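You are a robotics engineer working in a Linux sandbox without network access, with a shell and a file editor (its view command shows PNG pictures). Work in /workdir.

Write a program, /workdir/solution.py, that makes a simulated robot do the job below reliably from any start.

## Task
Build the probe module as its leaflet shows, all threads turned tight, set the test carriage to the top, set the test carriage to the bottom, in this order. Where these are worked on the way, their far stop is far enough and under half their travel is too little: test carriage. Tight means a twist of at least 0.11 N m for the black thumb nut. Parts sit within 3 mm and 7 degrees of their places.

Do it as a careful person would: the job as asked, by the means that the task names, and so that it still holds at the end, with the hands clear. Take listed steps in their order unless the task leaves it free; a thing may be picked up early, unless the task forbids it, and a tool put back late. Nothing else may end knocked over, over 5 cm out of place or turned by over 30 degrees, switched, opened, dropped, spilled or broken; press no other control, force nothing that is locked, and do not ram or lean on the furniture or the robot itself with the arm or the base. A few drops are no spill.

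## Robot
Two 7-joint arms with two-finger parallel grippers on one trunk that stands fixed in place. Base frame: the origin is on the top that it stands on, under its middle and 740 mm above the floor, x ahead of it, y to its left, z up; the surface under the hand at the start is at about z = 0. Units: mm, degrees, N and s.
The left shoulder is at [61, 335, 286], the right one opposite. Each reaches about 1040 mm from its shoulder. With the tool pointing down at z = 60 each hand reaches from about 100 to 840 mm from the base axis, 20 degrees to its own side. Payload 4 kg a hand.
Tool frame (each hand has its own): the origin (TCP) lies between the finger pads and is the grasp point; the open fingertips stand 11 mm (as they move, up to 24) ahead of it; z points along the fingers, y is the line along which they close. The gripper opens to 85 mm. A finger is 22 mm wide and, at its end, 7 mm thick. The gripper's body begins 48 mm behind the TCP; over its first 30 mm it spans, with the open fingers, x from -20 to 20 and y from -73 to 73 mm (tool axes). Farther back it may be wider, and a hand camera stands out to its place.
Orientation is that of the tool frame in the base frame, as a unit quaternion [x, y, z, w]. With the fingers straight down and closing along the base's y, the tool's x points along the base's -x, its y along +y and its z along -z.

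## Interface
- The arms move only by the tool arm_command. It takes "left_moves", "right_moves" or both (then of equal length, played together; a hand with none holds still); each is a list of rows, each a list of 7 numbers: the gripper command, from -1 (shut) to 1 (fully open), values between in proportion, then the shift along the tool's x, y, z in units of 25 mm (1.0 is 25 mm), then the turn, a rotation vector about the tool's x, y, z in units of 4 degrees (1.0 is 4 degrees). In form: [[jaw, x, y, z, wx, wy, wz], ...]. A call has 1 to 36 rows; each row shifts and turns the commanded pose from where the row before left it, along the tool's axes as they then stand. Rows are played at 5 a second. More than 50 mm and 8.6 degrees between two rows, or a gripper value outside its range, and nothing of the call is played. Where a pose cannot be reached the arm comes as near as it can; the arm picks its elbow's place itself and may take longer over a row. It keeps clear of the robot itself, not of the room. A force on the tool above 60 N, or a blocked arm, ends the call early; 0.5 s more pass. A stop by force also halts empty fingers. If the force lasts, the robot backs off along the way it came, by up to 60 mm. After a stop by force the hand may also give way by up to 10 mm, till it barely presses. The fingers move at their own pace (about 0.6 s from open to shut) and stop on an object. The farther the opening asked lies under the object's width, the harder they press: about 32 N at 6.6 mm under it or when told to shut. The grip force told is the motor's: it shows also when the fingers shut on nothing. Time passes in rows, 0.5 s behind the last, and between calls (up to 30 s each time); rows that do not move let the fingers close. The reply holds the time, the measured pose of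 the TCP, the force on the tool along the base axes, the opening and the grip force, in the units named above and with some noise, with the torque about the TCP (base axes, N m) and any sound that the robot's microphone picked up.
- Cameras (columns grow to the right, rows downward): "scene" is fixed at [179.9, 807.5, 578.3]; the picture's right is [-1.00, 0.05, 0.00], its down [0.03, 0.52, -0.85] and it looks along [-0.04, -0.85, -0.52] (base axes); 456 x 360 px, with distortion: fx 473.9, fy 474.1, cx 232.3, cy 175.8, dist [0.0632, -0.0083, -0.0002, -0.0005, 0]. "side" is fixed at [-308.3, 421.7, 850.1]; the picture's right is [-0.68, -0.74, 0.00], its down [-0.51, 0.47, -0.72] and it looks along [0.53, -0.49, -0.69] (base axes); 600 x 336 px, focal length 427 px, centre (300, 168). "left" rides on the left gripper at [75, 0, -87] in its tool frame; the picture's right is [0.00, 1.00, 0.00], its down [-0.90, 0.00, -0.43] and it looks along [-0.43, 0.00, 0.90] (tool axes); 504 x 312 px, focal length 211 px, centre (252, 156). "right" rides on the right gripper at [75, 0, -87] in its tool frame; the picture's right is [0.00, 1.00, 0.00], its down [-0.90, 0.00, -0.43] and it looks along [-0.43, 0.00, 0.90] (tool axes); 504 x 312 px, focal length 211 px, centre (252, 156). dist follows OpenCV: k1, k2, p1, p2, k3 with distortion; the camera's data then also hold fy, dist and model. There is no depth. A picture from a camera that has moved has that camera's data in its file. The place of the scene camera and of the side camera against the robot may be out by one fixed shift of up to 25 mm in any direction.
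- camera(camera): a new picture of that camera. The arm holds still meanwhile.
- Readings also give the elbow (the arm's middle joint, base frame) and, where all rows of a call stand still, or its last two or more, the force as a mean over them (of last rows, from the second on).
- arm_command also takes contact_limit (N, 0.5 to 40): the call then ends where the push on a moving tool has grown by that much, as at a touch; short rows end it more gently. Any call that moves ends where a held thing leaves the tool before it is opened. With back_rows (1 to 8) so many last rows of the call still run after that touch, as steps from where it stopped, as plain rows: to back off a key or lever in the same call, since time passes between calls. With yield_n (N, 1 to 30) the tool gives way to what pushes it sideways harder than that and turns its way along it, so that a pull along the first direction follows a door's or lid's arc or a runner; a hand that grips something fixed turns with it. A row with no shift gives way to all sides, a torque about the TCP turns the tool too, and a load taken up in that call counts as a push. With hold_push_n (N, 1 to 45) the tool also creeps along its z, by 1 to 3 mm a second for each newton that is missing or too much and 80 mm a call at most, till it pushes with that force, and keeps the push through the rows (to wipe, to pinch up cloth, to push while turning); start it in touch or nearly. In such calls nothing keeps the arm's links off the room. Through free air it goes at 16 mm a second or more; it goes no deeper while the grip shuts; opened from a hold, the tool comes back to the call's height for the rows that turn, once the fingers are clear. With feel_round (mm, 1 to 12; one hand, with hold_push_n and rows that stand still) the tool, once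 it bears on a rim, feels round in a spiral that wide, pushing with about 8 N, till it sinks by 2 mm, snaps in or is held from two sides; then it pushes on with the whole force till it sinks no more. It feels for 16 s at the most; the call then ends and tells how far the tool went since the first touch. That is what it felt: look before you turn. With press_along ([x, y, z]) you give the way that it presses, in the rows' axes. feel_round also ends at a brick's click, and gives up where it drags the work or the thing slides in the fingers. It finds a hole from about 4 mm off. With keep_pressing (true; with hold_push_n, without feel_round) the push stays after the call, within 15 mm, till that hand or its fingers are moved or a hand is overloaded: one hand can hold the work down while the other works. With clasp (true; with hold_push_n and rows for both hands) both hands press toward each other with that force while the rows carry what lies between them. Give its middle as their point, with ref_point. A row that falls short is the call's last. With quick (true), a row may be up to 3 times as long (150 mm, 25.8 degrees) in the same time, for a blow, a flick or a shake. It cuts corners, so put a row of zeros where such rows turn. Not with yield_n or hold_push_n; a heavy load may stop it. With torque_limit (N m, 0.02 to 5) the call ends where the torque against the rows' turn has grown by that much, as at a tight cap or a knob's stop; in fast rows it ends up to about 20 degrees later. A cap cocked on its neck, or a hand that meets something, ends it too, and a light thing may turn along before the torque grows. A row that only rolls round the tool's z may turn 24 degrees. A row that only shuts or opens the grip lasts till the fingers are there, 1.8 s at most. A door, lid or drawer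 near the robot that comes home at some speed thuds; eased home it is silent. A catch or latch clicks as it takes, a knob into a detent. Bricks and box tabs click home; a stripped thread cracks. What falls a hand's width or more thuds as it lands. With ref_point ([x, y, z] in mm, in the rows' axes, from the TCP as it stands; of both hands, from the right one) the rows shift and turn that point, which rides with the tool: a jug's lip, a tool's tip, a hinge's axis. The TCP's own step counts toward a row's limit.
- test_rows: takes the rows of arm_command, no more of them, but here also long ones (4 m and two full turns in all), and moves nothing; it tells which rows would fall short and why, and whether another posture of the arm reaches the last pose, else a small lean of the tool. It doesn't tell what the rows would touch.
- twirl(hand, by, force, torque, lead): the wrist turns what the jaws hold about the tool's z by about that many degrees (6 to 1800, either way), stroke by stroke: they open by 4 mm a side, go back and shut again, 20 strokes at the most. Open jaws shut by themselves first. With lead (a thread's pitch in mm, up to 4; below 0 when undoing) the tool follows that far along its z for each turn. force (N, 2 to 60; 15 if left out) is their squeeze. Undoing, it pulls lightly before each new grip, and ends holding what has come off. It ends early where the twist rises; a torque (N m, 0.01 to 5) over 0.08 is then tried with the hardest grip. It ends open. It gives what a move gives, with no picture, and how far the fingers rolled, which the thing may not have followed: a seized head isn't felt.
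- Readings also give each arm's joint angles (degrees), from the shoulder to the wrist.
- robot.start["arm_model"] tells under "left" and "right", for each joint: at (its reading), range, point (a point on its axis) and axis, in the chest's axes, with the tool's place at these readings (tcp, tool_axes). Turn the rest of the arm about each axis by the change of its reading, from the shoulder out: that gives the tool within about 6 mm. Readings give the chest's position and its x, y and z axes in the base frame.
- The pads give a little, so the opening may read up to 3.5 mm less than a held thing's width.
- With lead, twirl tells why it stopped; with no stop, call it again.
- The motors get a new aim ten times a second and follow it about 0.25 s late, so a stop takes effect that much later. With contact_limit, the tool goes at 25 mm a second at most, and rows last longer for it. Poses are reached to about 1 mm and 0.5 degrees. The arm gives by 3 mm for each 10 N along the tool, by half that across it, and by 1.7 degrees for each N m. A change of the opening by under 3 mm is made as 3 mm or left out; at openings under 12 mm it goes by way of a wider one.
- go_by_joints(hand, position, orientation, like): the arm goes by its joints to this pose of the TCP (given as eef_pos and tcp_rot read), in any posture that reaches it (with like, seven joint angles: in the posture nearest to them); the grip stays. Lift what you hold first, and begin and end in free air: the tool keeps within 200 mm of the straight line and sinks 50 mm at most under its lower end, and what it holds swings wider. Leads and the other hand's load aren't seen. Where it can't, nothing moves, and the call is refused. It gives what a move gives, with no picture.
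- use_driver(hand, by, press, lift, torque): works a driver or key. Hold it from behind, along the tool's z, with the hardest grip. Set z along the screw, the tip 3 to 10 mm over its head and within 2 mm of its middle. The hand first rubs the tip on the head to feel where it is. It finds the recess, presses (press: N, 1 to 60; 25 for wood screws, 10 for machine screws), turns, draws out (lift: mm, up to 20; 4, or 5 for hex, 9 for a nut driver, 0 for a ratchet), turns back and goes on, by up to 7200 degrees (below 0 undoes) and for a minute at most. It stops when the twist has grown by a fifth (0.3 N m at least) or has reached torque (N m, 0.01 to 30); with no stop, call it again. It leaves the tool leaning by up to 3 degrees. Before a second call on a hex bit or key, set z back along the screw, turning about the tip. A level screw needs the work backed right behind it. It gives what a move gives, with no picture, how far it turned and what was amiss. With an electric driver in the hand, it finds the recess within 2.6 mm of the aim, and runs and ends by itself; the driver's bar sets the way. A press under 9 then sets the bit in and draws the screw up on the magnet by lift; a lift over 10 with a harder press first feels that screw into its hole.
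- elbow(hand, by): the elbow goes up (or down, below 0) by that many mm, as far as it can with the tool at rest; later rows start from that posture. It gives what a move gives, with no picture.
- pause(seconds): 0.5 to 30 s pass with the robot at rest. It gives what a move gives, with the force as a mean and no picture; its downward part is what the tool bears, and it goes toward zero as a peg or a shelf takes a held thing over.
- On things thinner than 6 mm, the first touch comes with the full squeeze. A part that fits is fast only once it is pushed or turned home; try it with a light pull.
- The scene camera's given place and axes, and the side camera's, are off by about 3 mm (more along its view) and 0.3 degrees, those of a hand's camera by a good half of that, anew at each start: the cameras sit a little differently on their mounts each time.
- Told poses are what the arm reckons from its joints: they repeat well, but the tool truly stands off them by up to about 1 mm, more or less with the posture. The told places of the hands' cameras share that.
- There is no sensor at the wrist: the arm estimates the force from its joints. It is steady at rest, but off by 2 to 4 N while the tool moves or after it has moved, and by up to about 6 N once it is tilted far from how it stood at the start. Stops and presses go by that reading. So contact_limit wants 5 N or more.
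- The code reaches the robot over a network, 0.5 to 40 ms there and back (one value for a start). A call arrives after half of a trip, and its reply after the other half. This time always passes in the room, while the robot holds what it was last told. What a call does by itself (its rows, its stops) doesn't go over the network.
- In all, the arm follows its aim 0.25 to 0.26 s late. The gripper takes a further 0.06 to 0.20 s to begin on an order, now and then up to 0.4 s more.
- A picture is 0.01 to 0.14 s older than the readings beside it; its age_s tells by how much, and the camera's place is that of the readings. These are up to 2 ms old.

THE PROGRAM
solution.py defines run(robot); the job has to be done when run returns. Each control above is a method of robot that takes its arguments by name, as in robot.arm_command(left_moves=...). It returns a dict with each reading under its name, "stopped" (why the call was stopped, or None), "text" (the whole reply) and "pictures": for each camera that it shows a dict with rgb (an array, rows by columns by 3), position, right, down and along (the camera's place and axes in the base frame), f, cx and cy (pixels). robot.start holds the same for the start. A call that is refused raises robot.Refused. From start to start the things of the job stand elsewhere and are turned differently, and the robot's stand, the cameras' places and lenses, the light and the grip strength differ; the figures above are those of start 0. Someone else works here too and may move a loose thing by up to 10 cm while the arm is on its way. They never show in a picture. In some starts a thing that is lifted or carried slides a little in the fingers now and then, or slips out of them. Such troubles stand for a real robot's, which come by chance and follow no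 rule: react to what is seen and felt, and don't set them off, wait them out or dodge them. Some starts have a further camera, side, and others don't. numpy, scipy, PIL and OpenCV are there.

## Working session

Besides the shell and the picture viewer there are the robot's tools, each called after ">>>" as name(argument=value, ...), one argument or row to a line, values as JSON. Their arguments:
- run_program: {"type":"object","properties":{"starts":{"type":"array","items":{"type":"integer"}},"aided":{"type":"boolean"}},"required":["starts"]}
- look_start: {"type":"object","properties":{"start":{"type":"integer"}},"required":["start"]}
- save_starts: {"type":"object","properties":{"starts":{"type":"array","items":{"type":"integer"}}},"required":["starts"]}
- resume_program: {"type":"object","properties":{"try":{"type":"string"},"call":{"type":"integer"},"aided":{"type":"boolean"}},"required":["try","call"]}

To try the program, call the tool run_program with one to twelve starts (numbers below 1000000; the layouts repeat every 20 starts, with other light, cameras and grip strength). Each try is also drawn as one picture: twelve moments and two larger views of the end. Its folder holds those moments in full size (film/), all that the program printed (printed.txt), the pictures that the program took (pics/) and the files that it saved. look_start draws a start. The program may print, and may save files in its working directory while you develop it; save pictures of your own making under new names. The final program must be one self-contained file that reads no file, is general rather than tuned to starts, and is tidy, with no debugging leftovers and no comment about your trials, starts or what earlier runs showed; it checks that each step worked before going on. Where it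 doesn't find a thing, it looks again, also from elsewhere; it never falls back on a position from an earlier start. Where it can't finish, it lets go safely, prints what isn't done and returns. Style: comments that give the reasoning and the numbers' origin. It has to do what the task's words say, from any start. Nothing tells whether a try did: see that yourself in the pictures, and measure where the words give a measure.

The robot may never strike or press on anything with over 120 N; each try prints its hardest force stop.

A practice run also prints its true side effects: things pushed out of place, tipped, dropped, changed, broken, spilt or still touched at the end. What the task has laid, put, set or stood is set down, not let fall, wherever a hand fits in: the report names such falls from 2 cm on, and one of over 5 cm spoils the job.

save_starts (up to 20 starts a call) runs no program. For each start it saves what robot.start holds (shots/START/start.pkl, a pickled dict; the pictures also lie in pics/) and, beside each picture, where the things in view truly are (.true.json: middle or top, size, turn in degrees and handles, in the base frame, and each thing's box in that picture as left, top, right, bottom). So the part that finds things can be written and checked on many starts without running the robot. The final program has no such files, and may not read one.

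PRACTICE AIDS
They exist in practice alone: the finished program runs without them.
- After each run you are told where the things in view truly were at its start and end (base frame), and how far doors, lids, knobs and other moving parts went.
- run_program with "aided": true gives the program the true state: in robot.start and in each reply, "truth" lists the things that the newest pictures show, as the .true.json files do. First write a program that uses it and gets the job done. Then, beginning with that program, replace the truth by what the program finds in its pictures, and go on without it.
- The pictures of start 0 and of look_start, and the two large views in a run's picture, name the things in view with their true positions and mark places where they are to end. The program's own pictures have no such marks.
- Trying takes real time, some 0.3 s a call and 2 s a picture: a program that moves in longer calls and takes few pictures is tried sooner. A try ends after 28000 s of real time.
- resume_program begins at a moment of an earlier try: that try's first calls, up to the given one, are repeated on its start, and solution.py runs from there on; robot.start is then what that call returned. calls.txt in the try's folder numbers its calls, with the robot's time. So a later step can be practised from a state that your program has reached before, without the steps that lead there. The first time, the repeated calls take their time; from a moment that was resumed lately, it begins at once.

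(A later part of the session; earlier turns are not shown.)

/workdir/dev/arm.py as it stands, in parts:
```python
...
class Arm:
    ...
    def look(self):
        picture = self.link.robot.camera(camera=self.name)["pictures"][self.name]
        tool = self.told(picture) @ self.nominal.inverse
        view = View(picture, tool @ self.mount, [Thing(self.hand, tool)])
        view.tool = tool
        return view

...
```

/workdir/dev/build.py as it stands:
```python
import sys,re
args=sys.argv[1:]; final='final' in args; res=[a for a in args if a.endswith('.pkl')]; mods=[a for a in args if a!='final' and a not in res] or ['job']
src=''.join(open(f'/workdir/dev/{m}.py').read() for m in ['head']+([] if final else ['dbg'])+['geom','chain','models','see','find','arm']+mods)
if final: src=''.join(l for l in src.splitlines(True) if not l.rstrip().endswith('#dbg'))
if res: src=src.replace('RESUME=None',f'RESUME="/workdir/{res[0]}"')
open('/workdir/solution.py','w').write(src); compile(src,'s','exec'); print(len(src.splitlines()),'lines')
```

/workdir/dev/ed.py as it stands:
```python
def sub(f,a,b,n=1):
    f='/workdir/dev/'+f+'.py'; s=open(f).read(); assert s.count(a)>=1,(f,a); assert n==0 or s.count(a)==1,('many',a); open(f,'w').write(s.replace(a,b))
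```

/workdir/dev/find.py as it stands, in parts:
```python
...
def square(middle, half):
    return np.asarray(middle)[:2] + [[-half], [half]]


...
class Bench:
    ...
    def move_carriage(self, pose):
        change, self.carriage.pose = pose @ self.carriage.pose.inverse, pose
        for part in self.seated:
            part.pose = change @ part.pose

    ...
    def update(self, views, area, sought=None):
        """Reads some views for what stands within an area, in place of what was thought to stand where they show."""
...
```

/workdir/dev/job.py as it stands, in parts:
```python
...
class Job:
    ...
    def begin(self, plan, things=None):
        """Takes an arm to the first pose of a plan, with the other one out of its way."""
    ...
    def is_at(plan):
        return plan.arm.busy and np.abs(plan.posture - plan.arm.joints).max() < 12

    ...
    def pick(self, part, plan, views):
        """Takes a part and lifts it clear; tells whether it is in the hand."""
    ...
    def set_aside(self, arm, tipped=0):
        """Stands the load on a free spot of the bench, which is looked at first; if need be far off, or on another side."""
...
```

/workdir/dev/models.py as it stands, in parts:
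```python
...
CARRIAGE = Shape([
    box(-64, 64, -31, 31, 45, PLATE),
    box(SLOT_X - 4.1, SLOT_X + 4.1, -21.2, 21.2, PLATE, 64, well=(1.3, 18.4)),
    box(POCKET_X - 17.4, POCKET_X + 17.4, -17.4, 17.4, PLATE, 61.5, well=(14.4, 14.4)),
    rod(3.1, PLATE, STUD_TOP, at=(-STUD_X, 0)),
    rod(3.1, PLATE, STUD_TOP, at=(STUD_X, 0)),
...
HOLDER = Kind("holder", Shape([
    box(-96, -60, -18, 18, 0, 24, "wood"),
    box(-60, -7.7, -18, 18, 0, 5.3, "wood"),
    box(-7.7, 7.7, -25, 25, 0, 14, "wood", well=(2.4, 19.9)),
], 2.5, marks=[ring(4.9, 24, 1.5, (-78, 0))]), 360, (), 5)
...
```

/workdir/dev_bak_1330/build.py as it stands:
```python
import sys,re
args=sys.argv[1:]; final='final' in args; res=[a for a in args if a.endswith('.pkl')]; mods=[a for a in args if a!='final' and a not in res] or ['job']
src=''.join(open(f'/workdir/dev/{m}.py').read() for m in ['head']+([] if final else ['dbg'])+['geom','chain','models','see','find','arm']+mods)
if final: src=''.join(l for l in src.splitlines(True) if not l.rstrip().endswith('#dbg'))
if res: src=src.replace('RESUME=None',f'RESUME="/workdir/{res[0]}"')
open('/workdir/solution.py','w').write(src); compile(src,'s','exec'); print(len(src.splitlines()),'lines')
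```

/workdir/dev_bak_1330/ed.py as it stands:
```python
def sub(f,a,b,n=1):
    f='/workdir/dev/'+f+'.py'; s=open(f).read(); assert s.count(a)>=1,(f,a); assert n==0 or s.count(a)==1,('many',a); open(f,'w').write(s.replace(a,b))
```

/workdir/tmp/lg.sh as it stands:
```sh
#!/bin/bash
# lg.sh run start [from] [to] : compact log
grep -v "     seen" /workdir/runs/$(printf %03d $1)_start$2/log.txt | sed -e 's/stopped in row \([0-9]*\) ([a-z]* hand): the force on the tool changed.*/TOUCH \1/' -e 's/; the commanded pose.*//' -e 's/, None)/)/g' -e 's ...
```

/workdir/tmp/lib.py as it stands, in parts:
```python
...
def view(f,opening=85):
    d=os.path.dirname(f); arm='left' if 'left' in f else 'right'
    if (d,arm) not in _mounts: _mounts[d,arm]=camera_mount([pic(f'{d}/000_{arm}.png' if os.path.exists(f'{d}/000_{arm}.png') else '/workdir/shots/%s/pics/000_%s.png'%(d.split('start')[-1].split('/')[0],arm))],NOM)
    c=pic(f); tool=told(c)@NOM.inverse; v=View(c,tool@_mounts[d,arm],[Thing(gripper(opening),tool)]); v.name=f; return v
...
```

```bash
cd /workdir && W=190 tmp/lg.sh 43 59 | grep -v "head pan\|stops so far: [0-9]*$" | grep -v "in hand\|\] grip \| ease " | sed -n '/^48[0-9]#/,/^58[0-9]#/p;/^65[0-9]#/,/^83[0-9]#/p' | head -80
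```

```text
480#262] CHECK sensor board [0. 0. 0.5] 0.64 0.56 else [-0.7 0. 3. ] 0.47 [-0. 0.2 -0. ] left 120 [342.2 54.4 74.8] [([342, 55, 75], 0, -90.0)]
480#262] STEP 7
480#262] PLAN motor [205.7 -39.6 21. ] 0 21 0.7 left yaw 111 lean 0 open 41 cost 1.9 tipped None [68. 23. 0. 109. -0. 49. 1.] [([205, -38, 21], 0, -159.0)]
483#265] PLAN motor [204.5 -38.6 21. ] 0 21 0.79 left yaw 111 lean 15 open 41 cost 7.8 tipped None [68. 11. -0. 130. -0. 24. 1.] [([205, -38, 21], 0, -159.0)]
487#268] PLAN motor [204.4 -39.1 21. ] 0 20 0.85 left yaw 110 lean 0 open 41 cost 2.3 tipped None [69. 22. 0. 109. -0. 49. 1.] [([205, -38, 21], 0, -159.0)]
491#271] PLAN motor [204.5 -38.3 21. ] 0 22 0.78 left yaw 112 lean 15 open 41 cost 8.3 tipped None [68. 11. -0. 130. 0. 24. -1.] [([205, -38, 21], 0, -159.0)]
495#274] PLAN motor [204.6 -39.6 21. ] 0 22 0.85 left yaw 112 lean 0 open 41 cost 2.3 tipped None [69. 23. 0. 109. -0. 49. -0.] [([205, -38, 21], 0, -159.0)]
500#277] PLAN motor [204.4 -38.4 21. ] 0 22 0.78 left yaw 112 lean 15 open 41 cost 7.2 tipped None [68. 11. -0. 130. 0. 24. -1.] [([205, -38, 21], 0, -159.0)]
504#280] PLAN motor [204.5 -39.1 21. ] 0 20 0.81 left yaw 110 lean 0 open 41 cost 2.3 tipped None [68. 22. 0. 109. -0. 49. 2.] [([205, -38, 21], 0, -159.0)]
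508#283] PLAN motor [204.7 -38.2 21. ] 0 20 0.77 left yaw 110 lean 15 open 41 cost 7.5 tipped None [68. 11. -0. 130. -1. 24. 3.] [([205, -38, 21], 0, -159.0)]
512#286] PLAN motor [204.7 -39.2 21. ] 0 21 0.85 left yaw 111 lean 0 open 41 cost 2.3 tipped None [68. 22. 0. 109. -0. 49. 1.] [([205, -38, 21], 0, -159.0)]
516#289] PLAN motor [204.6 -38.5 21. ] 0 20 0.78 left yaw 110 lean 15 open 41 cost 7.6 tipped None [68. 11. -0. 130. -1. 24. 2.] [([205, -38, 21], 0, -159.0)]
520#292] PLAN motor [204.7 -39.5 21. ] 0 21 0.83 left yaw 111 lean 0 open 41 cost 2.3 tipped None [68. 23. 0. 109. -0. 49. 0.] [([205, -38, 21], 0, -159.0)]
524#295] PLAN motor [204.3 -38.5 21. ] 0 21 0.81 left yaw 111 lean 15 open 41 cost 7.5 tipped None [68. 11. -0. 130. -0. 24. 1.] [([205, -38, 21], 0, -159.0)]
528#298] PLAN motor [204.7 -39.4 21. ] 0 21 0.85 left yaw 111 lean 0 open 41 cost 2.3 tipped None [68. 23. 0. 109. -0. 49. 1.] [([205, -38, 21], 0, -159.0)]
532#301] PLAN motor [204.4 -38.5 21. ] 0 21 0.8 left yaw 111 lean 15 open 41 cost 7.5 tipped None [68. 11. -0. 130. -1. 24. 2.] [([205, -38, 21], 0, -159.0)]
537#304] PLAN motor [204.4 -39.7 21. ] 0 21 0.84 left yaw 111 lean 0 open 41 cost 2.3 tipped None [69. 23. 0. 109. -0. 49. 0.] [([205, -38, 21], 0, -159.0)]
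541#307] PLAN motor [204.4 -38.7 21. ] 0 21 0.78 left yaw 111 lean 15 open 41 cost 7.2 tipped None [68. 11. -0. 130. 0. 24. 0.] [([205, -38, 21], 0, -159.0)]
545#310] TROUBLE the motor could not be taken
545#310] back off [[192., -6., 155.]]
546#311] PLAN motor [204.5 -39.2 21. ] 0 20 0.84 left yaw 110 lean 0 open 41 cost 2.3 tipped None [69. 22. 0. 109. -0. 49. 2.] [([205, -38, 21], 0, -159.0)]
550#314] PLAN motor [204.6 -38.5 21. ] 0 20 0.77 left yaw 110 lean 15 open 41 cost 7.6 tipped None [67. 11. -0. 130. -2. 24. 4.] [([205, -38, 21], 0, -159.0)]
554#317] PLAN motor [204.6 -38.9 21. ] 0 21 0.84 left yaw 111 lean 0 open 41 cost 2.2 tipped None [68. 22. 0. 109. -0. 49. 1.] [([205, -38, 21], 0, -159.0)]
558#320] PLAN motor [204.5 -38.9 21. ] 0 21 0.78 left yaw 111 lean 0 open 41 cost 1.7 tipped None [68. 22. 0. 109. -0. 49. 0.] [([205, -38, 21], 0, -159.0)]
560#322] near 0.74 [0.07 0.1 0.07] [0.76] [204.7 -38.8 21. ] 0.0 21.0 [([205, -38, 21], 0, -159.0)]
565#325] shut 28.1 23.7 [-0.1 0.3 -0.1] [-0.7 -0.6 0.7]
569#329] PLACE motor yaw 0 cost 3.3 [48. 27. 0. 96. -0. 57. 132.]
579#335] stand [-0.2 0.8 0.3] [345.2 55.2 0.1] -0.05 0.75
586#337] insert [-0.2 0.1 -0.2] [1.4 0. 6.2]
652#390] PLAN spacer tube [139.3 -246.4 29. ] 0 0 0.74 left yaw -85 lean 15 open 29 cost 4.9 tipped None [52. 39. -49. 93. 40. 49. 152.] [([139, -247, 29], 0, -10.0)]
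655#392] near 0.65 [0.12] [0.63] [139.6 -246.6 29. ] 0.0 -0.0 [([139, -247, 29], 0, -10.0)]
660#395] shut 14.4 24.1 [-0.2 -0. -0.1] [-1.6 -1. 2. ]
663#399] PLACE spacer tube yaw 5 cost 1.6 [53. 22. 0. 101. 17. 50. 112.]
663#400] > go_by_joints heard: thud | stopped (left hand): the held thing left the tool
665#400] TROUBLE the spacer tube fell
666#401] back off [[216., -168., 169.]]
667#402] resync [-4.1 -1.2 0.1]
668#403] INSPECT [222. -170. 10.] left -30 0 5.7
672#406] INSPECT [222. -170. 10.] left 120 20 9.8
681#409] INSPECT [222. -170. 10.] left -150 40 7.8
686#413] INSPECT [222. -170. 10.] left -90 40 11.6
692#417] FOUND spacer tube [-185.2 -237.1 7.8] 90 -2 0.57 foot 0.3 level 1 next 0.53 [159.8 -181.7 7.8] [([160, -181, 8], 90, 89.0)]
692#417] PLAN spacer tube [159.8 -181.7 7.5] 90 -2 0.57 right yaw -2 lean 60 open 29 cost 21.1 tipped None [4. 60. -17. 90. -5. 88. 159.] [([160, -181, 8], 90, 89.0)]
739#424] PLAN spacer tube [159.8 -181.7 7.5] 90 -2 0.57 right yaw -2 lean 60 open 29 cost 14.9 tipped None [4. 60. -17. 90. -5. 88. 159.] [([160, -181, 8], 90, 89.0)]
741#426] near 0.54 [] [0.56] [159. -184.1 7.4] 90.0 0.8 [([160, -181, 8], 90, 89.0)]
745#429] shut 14.4 24.0 [0.1 -0.2 0.1] [1.9 2.2 2.2]
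749#433] PLACE spacer tube yaw 0 cost 4.3 [69. 30. -0. 94. 37. 51. 88.]
759#440] stand [0.3 -0.2 -0.7] [345.1 54.8 -0.5] 0.03 0.54
767#442] insert [-0.4 0.3 -0. ] [0.8 -1.5 5.9]
769#443] press [-0.3 0.3 -0. ] [0.9 -1.5 5.7]
780#452] CHECK spacer tube [-0.7 0. -1. ] 0.39 0.38 else [0. 0. 3.] 0.11 [-0.2 -0.1 -0. ] right -30 [394. 54.8 83.5] [([394, 55, 84], 180, 166.0)]
780#452] STEP 4
780#452] PLAN spacer tube [472.6 -132.2 29. ] 0 0 0.41 right yaw -98 lean 0 open 29 cost 1.5 tipped None [25. 27. -0. 96. 0. 57. 57.] [([473, -132, 29], 0, 120.0)]
781#453] TROUBLE there is no clear way for the right arm
781#453] back off [[486., 152., 187.]]
784#454] PLAN spacer tube [472.6 -132.2 29. ] 0 0 0.41 right yaw -38 lean 0 open 29 cost 1.5 tipped None [25. 27. -0. 96. 0. 57. 117.] [([473, -132, 29], 0, 120.0)]
792#460] PLAN spacer tube [472. -131.1 29. ] 0 0 0.56 right yaw -41 lean 0 open 29 cost 0.5 tipped None [26. 27. -0. 96. 0. 57. 113.] [([473, -132, 29], 0, 120.0)]
794#462] near 0.53 [0.07] [0.49] [471.7 -130.8 29. ] 0.0 -0.0 [([473, -132, 29], 0, 120.0)]
799#465] shut 14.8 24.2 [0.1 0.1 -0.1] [1.1 1. 1.1]
803#469] PLACE spacer tube yaw 4 cost 0.9 [54. 19. -0. 103. 0. 57. 130.]
808#475] stand [0.3 0.2 -0.7] [345.4 55. -1.3] 0.05 0.48
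809#477] > arm_command TOUCH 31
816#477] insert [-1.2 -0.3 1.5] [-1.6 1.6 3.4]
817#478] press [-1.2 -0.1 1.5] [-2.4 -0.4 5.8]
826#486] CHECK spacer tube [-0.7 0. 0. ] 0.43 0.43 else [0. 0. 3.] 0.08 [-1.2 -0.8 0.1] right -30 [296.4 55. 82.7] [([296, 55, 84], 0, 166.0)]
826#486] STEP 3
826#486] PLAN cover [217.4 56.1 30.3] 0 2 0.59 right yaw 2 lean 0 open 70 cost 1.2 tipped None [68. 23. -0. 103. 0. 54. 115.] [([218, 57, 30], 0, -88.0)]
831#490] PLAN cover [216.6 56.3 30.3] 0 2 0.93 right yaw 2 lean 0 open 70 cost 0.3 tipped None [68. 23. -0. 103. 0. 54. 114.] [([218, 57, 30], 0, -88.0)]
```

```bash
cd /workdir && cat > /tmp/e.py <<'EOF'
from ed import sub
sub('job', '''            elif not (seen and self.is_at(plan)):
                self.begin(plan)
                seen = [plan.arm.look()]
                bench.update(seen, square(part.middle, 120), kind)
            else:
                taken, seen = self.pick(part, plan, seen), []
                if taken and tipped is None:
                    return plan.arm
                if taken:
                    self.set_aside(plan.arm, tipped)
                    if bench.raised > 10:
                        self.move_carriage(0)
''', '''                continue
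            if not (seen and self.is_at(plan)):
                self.begin(plan)
                seen, looks = [plan.arm.look()], looks + 1
                # The grasp is planned anew with this view. But each view may favour another, so the third is kept to.
                if looks % 3:
                    bench.update(seen, square(part.middle, 120), kind)
                    continue
            taken, seen, looks = self.pick(part, plan, seen), [], 0
            if taken and tipped is None:
                return plan.arm
            if taken:
                self.set_aside(plan.arm, tipped)
                if bench.raised > 10:
                    self.move_carriage(0)
''')
sub('job', '''bench, seen, stuck = self.bench, [], 0''', '''bench, seen, looks, stuck = self.bench, [], 0, 0''')
sub('job', '''up to five times."""
        why = None
        for _ in range(5):''', '''up to eight times."""
        why = None
        for _ in range(8):''')
EOF
cd dev && PYTHONPATH=. python /tmp/e.py && cd .. && python dev/build.py
```

```text
2507 lines
```

>>> run_program(
  starts=[55,64],
  aided=true,
)

```text
start 55: the program ran to its end; ended at 920 s after 521 calls; force stops 0; side effects: none; picture: runs/044_start55/film.png
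truly, at the start (base frame, mm): brass guide bush middle [271.0, -8.0, 10.0], turned 32.0 degrees; red probe plunger middle [285.0, 46.0, 28.0], turned 78.0 degrees; blue coil spring middle [287.0, -165.0, 17.0], turned -60.0 degrees; green sensor board middle [317.0, 176.0, 20.0], turned -122.0 degrees; small square motor middle [429.0, 112.0, 21.0], turned 146.0 degrees; spacer tube middle [157.0, -50.0, 29.0], turned 175.0 degrees; spacer tube middle [368.0, -156.0, 29.0], turned 172.0 degrees; white module cover middle [343.0, -343.0, 30.0], turned -177.0 degrees; yellow encoder wheel middle [428.0, -125.0, 6.0], turned 15.0 degrees; black thumb nut middle [154.0, -230.0, 7.0], turned 27.0 degrees; black thumb nut middle [455.0, -243.0, 7.0], turned 129.0 degrees; test carriage middle [415.0, 3.0, 63.0], slid to 0.0 (shut 0.0, open 150.0); probe module leaflet middle [626.0, -252.0, 133.0], turned -93.0 degrees; purple motor driver middle [405.0, 305.0, 13.0], turned -90.0 degrees; wooden parts holder middle [280.0, 199.0, 12.0], turned -122.0 degrees; yellow fuse module middle [335.0, 305.0, 14.0], turned -90.0 degrees
truly, at the end (base frame, mm): brass guide bush middle [321.0, 5.0, 55.0], turned -130.0 degrees; red probe plunger middle [321.0, 6.0, 59.0], turned 138.0 degrees; blue coil spring middle [320.0, 6.0, 92.0], turned 1.0 degrees; green sensor board middle [342.0, 6.0, 75.0], turned -90.0 degrees; small square motor middle [366.0, 6.0, 76.0], turned 180.0 degrees; spacer tube middle [296.0, 5.0, 84.0], turned -155.0 degrees; spacer tube middle [394.0, 5.0, 84.0], turned -113.0 degrees; white module cover middle [346.0, 6.0, 86.0], turned -90.0 degrees; yellow encoder wheel middle [366.0, 6.0, 94.0], turned 75.0 degrees; black thumb nut middle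 [296.0, 5.0, 123.0], turned 35.0 degrees; black thumb nut middle [394.0, 5.0, 123.0], turned 124.0 degrees; test carriage middle [415.0, 3.0, 63.0], slid to -0.0 (shut 0.0, open 150.0)
truly, parts that move: test carriage slides from 0 (shut) to 150 (open) mm: 0 at the start, 0 to 150 on the way, -0 at the end

start 64: the program ran to its end; ended at 893 s after 477 calls; force stops 0; side effects: none; picture: runs/044_start64/film.png
truly, at the start (base frame, mm): brass guide bush middle [180.0, -82.0, 10.0], turned 43.0 degrees; red probe plunger middle [345.0, 105.0, 28.0], turned 58.0 degrees; blue coil spring middle [441.0, -137.0, 17.0], turned 126.0 degrees; green sensor board middle [369.0, 226.0, 20.0], turned -105.0 degrees; small square motor middle [284.0, -253.0, 21.0], turned 1.0 degrees; spacer tube middle [235.0, -245.0, 29.0], turned -131.0 degrees; spacer tube middle [154.0, -39.0, 29.0], turned -121.0 degrees; white module cover middle [350.0, -34.0, 30.0], turned 118.0 degrees; yellow encoder wheel middle [448.0, -236.0, 6.0], turned -14.0 degrees; black thumb nut middle [345.0, -174.0, 7.0], turned -72.0 degrees; black thumb nut middle [325.0, -282.0, 7.0], turned 92.0 degrees; test carriage middle [415.0, 53.0, 63.0], slid to 0.0 (shut 0.0, open 150.0); probe module leaflet middle [626.0, -217.0, 133.0], turned -90.0 degrees; wooden parts holder middle [327.0, 237.0, 12.0], turned -105.0 degrees
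truly, at the end (base frame, mm): brass guide bush middle [321.0, 55.0, 55.0], turned 58.0 degrees; blue coil spring middle [320.0, 55.0, 92.0], turned -159.0 degrees; small square motor middle [366.0, 56.0, 76.0], turned -180.0 degrees; spacer tube middle [296.0, 55.0, 84.0], turned -87.0 degrees; spacer tube middle [394.0, 55.0, 84.0], turned -61.0 degrees; white module cover middle [345.0, 55.0, 86.0], turned 90.0 degrees; yellow encoder wheel middle [366.0, 56.0, 94.0], turned 105.0 degrees; black thumb nut middle [394.0, 55.0, 123.0], turned -128.0 degrees; black thumb nut middle [296.0, 55.0, 123.0], turned 22.0 degrees; test carriage middle [415.0, 53.0, 63.0], slid to 0.0 (shut 0.0, open 150.0)
truly, parts that move: test carriage slides from 0 (shut) to 150 (open) mm: 0 at the start, 0 to 150 on the way, 0 at the end
```

```bash
cd /workdir && cat > tmp/ev.sh <<'EOF'
#!/bin/bash
# unusual events of a run
for s in "${@:2}"; do echo "== $s"; W=${W:-150} /workdir/tmp/lg.sh $1 $s | grep "TROUBLE\|REFUSED\|FOUND\|HOLDER\|CLEAR\|CARRIAGE\|ASIDE\|FOLLOW\| none\|feel \|INSPECT\|blocked\|heard: [^c]\|way out 3\|shut 0\.\|CHECK [a-z ]*\[[^]]* \([2-9]\|[1-9][0-9]\)\.[0-9]*\]" | awk '{k=$2; if(k==p&&(k=="INSPECT"||k=="ASIDE")){n++}else{if(n)print "   (+" n ")"; n=0; print}; p=k}' ; done
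EOF
chmod +x tmp/ev.sh; tmp/ev.sh 44 55 64
```

```text
== 55
141#50] ASIDE [175. 53. 31.] -30 25 [73. 37. -25. 103. 39. 65. 31.]
   (+1)
193#81] feel [-0.9 -2.2 -0.9] [-0.4 0.4 1.6]
221#101] way out 3 [-0. 8. 122.] 7.7
403#238] > arm_command heard: snap
878#496] CARRIAGE (150, 0) left 90 10 [84. -67.7 66.2] 32 3.3 [51. 45. 0. 64. 6. 79. 37.]
== 64
249#124] INSPECT [369. 226. 20.] right -30 0 4.4
381#218] > arm_command heard: snap
489#293] way out 3 [-6. -6. 122.] 9.6
852#454] CARRIAGE (150, 0) left 90 10 [84. -67.7 66.2] 32 3.3 [48. 40. 0. 75. 7. 73. 39.]
```

>>> run_program(
  starts=[66,67],
  aided=true,
)

```text
start 66: the program ran to its end; ended at 980 s after 534 calls; force stops 0; side effects: none; picture: runs/045_start66/film.png
truly, at the start (base frame, mm): brass guide bush middle [408.0, 150.0, 10.0], turned -77.0 degrees; red probe plunger middle [156.0, -9.0, 28.0], turned -141.0 degrees; blue coil spring middle [279.0, 156.0, 17.0], turned -43.0 degrees; green sensor board middle [304.0, 86.0, 20.0], turned -88.0 degrees; small square motor middle [238.0, -141.0, 21.0], turned 115.0 degrees; spacer tube middle [333.0, -268.0, 29.0], turned 176.0 degrees; spacer tube middle [192.0, -62.0, 29.0], turned 163.0 degrees; white module cover middle [239.0, -314.0, 30.0], turned 11.0 degrees; yellow encoder wheel middle [276.0, -58.0, 6.0], turned 102.0 degrees; black thumb nut middle [287.0, -139.0, 7.0], turned -46.0 degrees; black thumb nut middle [75.0, -141.0, 7.0], turned -141.0 degrees; test carriage middle [365.0, 3.0, 63.0], slid to 0.0 (shut 0.0, open 150.0); probe module leaflet middle [541.0, -247.0, 133.0], turned -100.0 degrees; wooden parts holder middle [260.0, 84.0, 12.0], turned -88.0 degrees; purple motor driver middle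 [355.0, 305.0, 13.0], turned -90.0 degrees; yellow fuse module middle [285.0, 305.0, 14.0], turned -90.0 degrees
truly, at the end (base frame, mm): brass guide bush middle [271.0, 5.0, 55.0], turned 90.0 degrees; red probe plunger middle [271.0, 5.0, 59.0], turned 174.0 degrees; blue coil spring middle [272.0, 4.0, 92.0], turned -55.0 degrees; green sensor board middle [292.0, 5.0, 75.0], turned -90.0 degrees; small square motor middle [316.0, 6.0, 76.0], turned -90.0 degrees; spacer tube middle [246.0, 5.0, 84.0], turned -81.0 degrees; spacer tube middle [344.0, 5.0, 84.0], turned -138.0 degrees; white module cover middle [294.0, 5.0, 86.0], turned 90.0 degrees; yellow encoder wheel middle [316.0, 6.0, 94.0], turned -169.0 degrees; black thumb nut middle [246.0, 5.0, 123.0], turned -161.0 degrees; black thumb nut middle [344.0, 5.0, 123.0], turned 43.0 degrees; test carriage middle [365.0, 3.0, 63.0], slid to 0.0 (shut 0.0, open 150.0)
truly, parts that move: test carriage slides from 0 (shut) to 150 (open) mm: 0 at the start, 0 to 150 on the way, 0 at the end

start 67: the program ran to its end; ended at 890 s after 489 calls; force stops 0; side effects: none; picture: runs/045_start67/film.png
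truly, at the start (base frame, mm): brass guide bush middle [194.0, -27.0, 10.0], turned 31.0 degrees; red probe plunger middle [352.0, 10.0, 28.0], turned -158.0 degrees; blue coil spring middle [340.0, -80.0, 17.0], turned -26.0 degrees; green sensor board middle [389.0, 156.0, 20.0], turned -89.0 degrees; small square motor middle [299.0, -262.0, 21.0], turned -30.0 degrees; spacer tube middle [375.0, -358.0, 29.0], turned 145.0 degrees; spacer tube middle [260.0, -16.0, 29.0], turned -172.0 degrees; white module cover middle [183.0, -183.0, 30.0], turned -154.0 degrees; yellow encoder wheel middle [418.0, -47.0, 6.0], turned 67.0 degrees; black thumb nut middle [328.0, -120.0, 7.0], turned 119.0 degrees; black thumb nut middle [287.0, -83.0, 7.0], turned -92.0 degrees; test carriage middle [415.0, 53.0, 63.0], slid to 0.0 (shut 0.0, open 150.0); probe module leaflet middle [597.0, -200.0, 133.0], turned -99.0 degrees; wooden parts holder middle [345.0, 156.0, 12.0], turned -89.0 degrees; yellow fuse module middle [335.0, 355.0, 14.0], turned -90.0 degrees; purple motor driver middle [405.0, 355.0, 13.0], turned -90.0 degrees
truly, at the end (base frame, mm): brass guide bush middle [321.0, 55.0, 55.0], turned 1.0 degrees; red probe plunger middle [321.0, 55.0, 59.0], turned -98.0 degrees; blue coil spring middle [321.0, 56.0, 92.0], turned 64.0 degrees; green sensor board middle [342.0, 55.0, 75.0], turned -90.0 degrees; small square motor middle [366.0, 55.0, 76.0], turned 90.0 degrees; spacer tube middle [296.0, 55.0, 84.0], turned -82.0 degrees; spacer tube middle [394.0, 55.0, 84.0], turned -112.0 degrees; white module cover middle [346.0, 54.0, 86.0], turned -90.0 degrees; yellow encoder wheel middle [366.0, 55.0, 94.0], turned -24.0 degrees; black thumb nut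 middle [296.0, 55.0, 123.0], turned 26.0 degrees; black thumb nut middle [394.0, 55.0, 123.0], turned -154.0 degrees; test carriage middle [415.0, 53.0, 63.0], slid to -0.0 (shut 0.0, open 150.0)
truly, parts that move: test carriage slides from 0 (shut) to 150 (open) mm: 0 at the start, 0 to 150 on the way, -0 at the end
```

```bash
cd /workdir && tmp/ev.sh 45 66 67 | grep -v "snap\|CARRIAGE (150"
```

```text
== 66
126#44] INSPECT [407. 150. 10.] right 30 0 4.3
176#72] feel [-0.7 1.8 0.1] [-0.1 0.1 2.5]
289#158] feel [-1.2 1.1 0.2] [-1.4 0.5 2.1]
306#173] PLAN motor [239. -142.6 21. ] 0 24 0.56 none [([238, -141, 21], 0, 115.0)]
306#173] INSPECT [239. -143. 21.] right -150 20 5.3
322#185] way out 3 [22. 19. 118.] -6.8
368#215] way out 3 [8. 0. 122.] 7.5
537#316] way out 3 [-8. 0. 122.] 0.1
774#435] feel [-2.4 -1.3 0.1] [0.1 1.7 1. ]
933#505] INSPECT [379. -54. 51.] left 60 20 5.7
937#508] TROUBLE the carriage did not go where it should
== 67
237#122] INSPECT [310. 54. 0.] right -90 40 10.8
   (+3)
392#216] feel [-0. 0.4 1.6] [-0.5 0.7 0.4]
```

>>> run_program(
  starts=[68,69],
  aided=true,
)

```text
start 68: the program ran to its end; ended at 936 s after 504 calls; force stops 0; side effects: none; picture: runs/046_start68/film.png
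truly, at the start (base frame, mm): brass guide bush middle [172.0, 154.0, 10.0], turned 176.0 degrees; red probe plunger middle [516.0, 96.0, 28.0], turned -96.0 degrees; blue coil spring middle [305.0, 46.0, 17.0], turned 162.0 degrees; green sensor board middle [382.0, 120.0, 20.0], turned -83.0 degrees; small square motor middle [239.0, 22.0, 21.0], turned -49.0 degrees; spacer tube middle [325.0, -172.0, 29.0], turned 9.0 degrees; spacer tube middle [156.0, -38.0, 29.0], turned -38.0 degrees; white module cover middle [322.0, -297.0, 30.0], turned -119.0 degrees; yellow encoder wheel middle [454.0, 173.0, 6.0], turned 62.0 degrees; black thumb nut middle [255.0, -149.0, 7.0], turned -159.0 degrees; black thumb nut middle [442.0, -98.0, 7.0], turned -169.0 degrees; test carriage middle [415.0, 3.0, 63.0], slid to 0.0 (shut 0.0, open 150.0); probe module leaflet middle [615.0, -240.0, 133.0], turned -96.0 degrees; purple motor driver middle [405.0, 305.0, 13.0], turned -90.0 degrees; purple motor driver middle [405.0, 370.0, 13.0], turned -90.0 degrees; yellow fuse module middle [335.0, 305.0, 14.0], turned -90.0 degrees
truly, at the end (base frame, mm): brass guide bush middle [321.0, 5.0, 56.0], turned 130.0 degrees; red probe plunger middle [321.0, 5.0, 60.0], turned -51.0 degrees; blue coil spring middle [322.0, 6.0, 93.0], turned -108.0 degrees; green sensor board middle [342.0, 5.0, 76.0], turned -90.0 degrees; small square motor middle [366.0, 5.0, 77.0], turned -90.0 degrees; spacer tube middle [296.0, 6.0, 85.0], turned 84.0 degrees; spacer tube middle [394.0, 5.0, 85.0], turned 22.0 degrees; white module cover middle [345.0, 5.0, 87.0], turned -90.0 degrees; yellow encoder wheel middle [366.0, 5.0, 95.0], turned 76.0 degrees; black thumb nut middle [296.0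, 5.0, 124.0], turned 99.0 degrees; black thumb nut middle [394.0, 5.0, 124.0], turned 89.0 degrees; test carriage middle [415.0, 3.0, 64.0], slid to 1.2 (shut 0.0, open 150.0)
truly, parts that move: test carriage slides from 0 (shut) to 150 (open) mm: 0 at the start, 0 to 150 on the way, 1.2 at the end

start 69: the program crashed; ended at 1821 s after 950 calls; force stops 0; side effects: none; picture: runs/046_start69/film.png
truly, at the start (base frame, mm): brass guide bush middle [308.0, -257.0, 10.0], turned 102.0 degrees; red probe plunger middle [280.0, 101.0, 28.0], turned 70.0 degrees; blue coil spring middle [200.0, 122.0, 17.0], turned -152.0 degrees; green sensor board middle [346.0, 176.0, 20.0], turned -88.0 degrees; small square motor middle [95.0, 144.0, 21.0], turned 65.0 degrees; spacer tube middle [242.0, 29.0, 29.0], turned 5.0 degrees; spacer tube middle [346.0, 11.0, 29.0], turned -25.0 degrees; white module cover middle [382.0, -107.0, 30.0], turned -37.0 degrees; yellow encoder wheel middle [300.0, -310.0, 6.0], turned 108.0 degrees; black thumb nut middle [427.0, -243.0, 7.0], turned 174.0 degrees; black thumb nut middle [172.0, -132.0, 7.0], turned 85.0 degrees; test carriage middle [415.0, 53.0, 63.0], slid to 0.0 (shut 0.0, open 150.0); wooden parts holder middle [302.0, 174.0, 12.0], turned -88.0 degrees; probe module leaflet middle [601.0, -197.0, 133.0], turned -97.0 degrees; yellow fuse module middle [335.0, 355.0, 14.0], turned -90.0 degrees; purple motor driver middle [405.0, 355.0, 13.0], turned -90.0 degrees
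truly, at the end (base frame, mm): brass guide bush middle [321.0, 55.0, 121.0], turned 134.0 degrees; red probe plunger middle [321.0, 55.0, 125.0], turned 130.0 degrees; blue coil spring middle [320.0, 55.0, 158.0], turned -167.0 degrees; green sensor board middle [342.0, 55.0, 141.0], turned -90.0 degrees; small square motor middle [366.0, 55.0, 142.0], turned -180.0 degrees; spacer tube middle [296.0, 55.0, 150.0], turned -29.0 degrees; spacer tube middle [394.0, 55.0, 150.0], turned -115.0 degrees; white module cover middle [387.0, -121.0, 28.0], turned -43.0 degrees; yellow encoder wheel middle [366.0, 55.0, 160.0], turned 63.0 degrees; black thumb nut middle [427.0, -243.0, 7.0], turned 174.0 degrees; black thumb nut middle [172.0, -132.0, 7.0], turned 85.0 degrees; test carriage middle [415.0, 53.0, 129.0], slid to 66.3 (shut 0.0, open 150.0); wooden parts holder middle [302.0, 174.0, 12.0], turned -88.0 degrees; probe module leaflet middle [601.0, -197.0, 133.0], turned -97.0 degrees; purple motor driver middle [405.0, 355.0, 13.0], turned -90.0 degrees; yellow fuse module middle [335.0, 355.0, 14.0], turned -90.0 degrees
truly, parts that move: test carriage slides from 0 (shut) to 150 (open) mm: 0 at the start, 0 to 66.7 on the way, 66.3 at the end
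practice: too many calls
```

```bash
cd /workdir; tmp/ev.sh 46 68 69 | grep -v "snap\|CARRIAGE (150" | head -50; W=190 tmp/lg.sh 45 66 | grep -v "head pan" | sed -n '/^30[0-9]#/,/^33[0-9]#/p;/^89[0-9]#/,$p' | grep -v "in hand\|\] grip \| ease " | head -50
```

```text
== 68
236#106] way out 3 [11. 60. 106.] -1.2
305#145] feel [-1.2 -0.5 0.9] [0.6 -1.6 1. ]
889#476] INSPECT [429. -53. 51.] right 30 20 7.6
895#479] TROUBLE the carriage did not go where it should
== 69
151#56] feel [-1.8 0.1 5.9] [0.8 2.9 -0.2]
161#59] feel [0.5 -0.9 3. ] [0. 2.8 0. ]
299#163] > go_by_joints heard: thud | stopped (right hand): the held thing left the tool
301#163] TROUBLE the motor fell
303#166] INSPECT [366. 115. 10.] right -30 0 5.5
   (+3)
326#181] FOUND motor [69.1 62.9 15.6] 93 174 0.54 foot 1.6 level 1 next 0.36 [413.4 118.2 15.6] [([415, 119, 14], 90, -5.0)]
363#188] INSPECT [426. 117. 10.] right -60 20 6.7
   (+3)
411#204] FOUND motor [69.2 63.2 15.2] 90 174 0.58 foot 1.4 level 1 next 0.52 [413.5 118.5 15.2] [([415, 119, 14], 90, -5.0)]
459#214] INSPECT [426. 116. 10.] left -120 20 6.1
   (+3)
489#230] FOUND motor [71.6 59.2 14.1] 92 178 0.61 foot 0.2 level 1 next 0.53 [415.9 114.5 14.1] [([417, 114, 14], 90, -3.0)]
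489#230] CARRIAGE (65,) left 90 20 [84. -63.3 65.5] 24 4.5 [52. 48. 0. 62. 12. 86. 35.]
545#249] INSPECT [428. 114. 10.] left 0 20 8.5
   (+3)
573#265] FOUND motor [71.5 59.2 14.3] 91 177 0.59 foot 0.2 level 1 next 0.52 [415.8 114.5 14.3] [([417, 114, 14], 90, -3.0)]
621#275] INSPECT [428. 113. 10.] right -30 40 11.9
   (+3)
665#292] FOUND motor [71.4 56.1 15.1] 91 -179 0.53 foot 1.2 level 1 next 0.48 [415.8 111.4 15.1] [([417, 112, 14], 90, 1.0)]
707#301] way out 3 [-0. 59. 111.] 3.3
710#302] TROUBLE the motor fell
713#305] INSPECT [415. 141. 10.] left -150 0 5.9
   (+3)
748#322] FOUND motor [82.4 77.1 15.3] 90 -163 0.57 foot 1.3 level 1 next 0.54 [426.7 132.5 15.3] [([428, 133, 14], 90, 5.0)]
807#341] way out 3 [-3. 35. 118.] 8.4
810#344] ASIDE [267. -65. 26.] 180 15 [43. 27. 0. 114. -13. 51. -33.]
   (+1)
836#354] CARRIAGE (0,) right 90 30 [84. -65.7 64.4] 24 4.2 [17. 19. 0. 109. -39. 50. -82.]
910#396] ASIDE [212. -72. 25.] -150 65 [81. 65. -33. 83. 62. 108. -166.]
   (+1)
983#437] CHECK motor [-0.7 0. 11.5] 0.47 0.38 else [-0.7 0. 11.5] 0.47 [0.1 0.4 -0.5] left 30 [365.7 55.4 76.5] [([359, 55, 76], 180, 0.0)]
987#440] CHECK motor [-0.7 0. 11.5] 0.49 0.39 else [-0.7 0. 11.5] 0.49 [-0.2 0. 0.2] left 30 [365.7 55.4 76.5] [([359, 55, 76], 180, 0.0)]
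1007#455] TROUBLE the motor fell
1008#457] INSPECT [366. 55. 72.] left 90 0 4.8
   (+3)
1035#473] FOUND motor [22.3 0.5 70.9] 143 179 0.53 foot 52.6 level 0 next 0.47 [366.7 55.7 70.9] [([367, 56, 72], 139, -2.0)]
1083#485] ASIDE [202. 175. 25.] 0 55 [8. 48. -20. 111. -8. 74. 158.]
   (+3)
1354#660] TROUBLE the cover fell
1356#663] INSPECT [382. -106. 10.] left 60 0 4.9
   (+3)
1378#678] FOUND cover [1.4 -0.7 83. ] 0 0 0.02 foot 52.2 level 0 next 0 [345.9 54.5 83. ] [([311, -132, 28], 90, -33.0)]
1378#678] INSPECT [309. 55. 0.] left 90 40 9.5
301#169] CHECK sensor board [0. 0. 0.] 0.66 0.58 else [-0.7 0. 3. ] 0.32 [0.9 1.3 0.1] right -120 [292.8 3.1 75. ] [([292, 5, 75], 0, -90.0)]
301#169] STEP 7
301#169] PLAN motor [237.4 -142.7 21. ] 0 25 0.51 right yaw -155 lean 15 open 41 cost 5.3 tipped None [40. 21. 0. 115. -4. 59. -12.] [([238, -141, 21], 0, 115.0)]
306#173] PLAN motor [239. -142.6 21. ] 0 24 0.56 none [([238, -141, 21], 0, 115.0)]
306#173] INSPECT [239. -143. 21.] right -150 20 5.3
311#176] PLAN motor [239.4 -142.5 21. ] 0 26 0.62 right yaw -154 lean 15 open 41 cost 4.5 tipped None [40. 21. 0. 115. -4. 59. -12.] [([238, -141, 21], 0, 115.0)]
314#179] PLAN motor [239.3 -142.5 21. ] 0 24 0.58 right yaw -156 lean 15 open 41 cost 4.5 tipped None [39. 21. 0. 115. -5. 59. -12.] [([238, -141, 21], 0, 115.0)]
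317#181] near 0.57 [0.07 0.03 0.02] [0.58] [238.8 -143. 21. ] 0.0 25.1 [([238, -141, 21], 0, 115.0)]
322#184] shut 28.0 26.0 [0. 0. 0.2] [-2.3 0.1 1.2]
322#185] way out 3 [22. 19. 118.] -6.8
326#188] PLACE motor yaw 0 cost 3.1 [66. 25. 0. 101. 18. 49. 102.]
892#480] stroke -0.76 [-0. -1. 0.1] 180 19.9 [-1. 0.5 2.1] [0.22 0.42 0.32]
901#485] CHECK thumb nut [-0.7 0. -1. ] 0.84 0.84 else [-0.7 0. 3. ] 0.24 [0.5 0.3 -0. ] left 90 [246.4 4.9 123.4] [([246, 5, 123], 0, -161.0)]
901#485] STEP 0
901#485] CARRIAGE (150, 0) left 90 20 [84. -63.3 65.5] 24 3.4 [59. 50. 0. 58. 10. 89. 29.]
905#490] stand [-0.2 -0.4 -0.1] [295.3 4.5 0.5] 0.31 0.65
909#493] shut 16.0 [-0.1 0.1 0.2] [-0.2 1.9 -1.1]
919#495] moved 150.0 150.5 [2.6 2.3 -17.8] 16.0
919#496] truth [([365, 3, 213], None, None, 150.0)]
928#498] moved 2.9 2.9 [-3.8 5.4 -0.7] 16.0
928#499] truth [([365, 3, 66], None, None, 2.6)]
931#501] resync [-0.3 -1.2 2.3]
933#505] stand [-0.1 0.1 2.4] [295.1 4.5 5.3] 0.52 0.66
933#505] truth [([365, 3, 68], None, None, 5.2)]
933#505] INSPECT [379. -54. 51.] left 60 20 5.7
937#508] TROUBLE the carriage did not go where it should
937#509] back off [[366., -69., 127.], [366., -69., 152.]]
938#510] CARRIAGE (150, 0) left 90 20 [84. -63.3 65.5] 24 3.1 [59. 50. 0. 58. 10. 90. 30.]
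944#516] stand [-0.1 0.4 -0. ] [295. 4.9 5.3] 0.47 0.63
948#519] shut 16.0 [-0.2 -0.1 -0.3] [0.9 0.7 0.5]
957#521] moved 150.0 150.4 [4. -3.4 -11.3] 16.0
957#522] truth [([365, 3, 213], None, None, 150.0)]
967#524] moved 0.3 0.3 [0.4 3.2 5.5] 16.0
967#525] truth [([365, 3, 63], None, None, -0.0)]
971#530] stand [-0. -0.1 -0.3] [295. 4.8 0. ] 0.56 0.64
971#530] truth [([365, 3, 63], None, None, 0.0)]
971#531] back off [[380., -96., 164.]]
980#534] END 0
```

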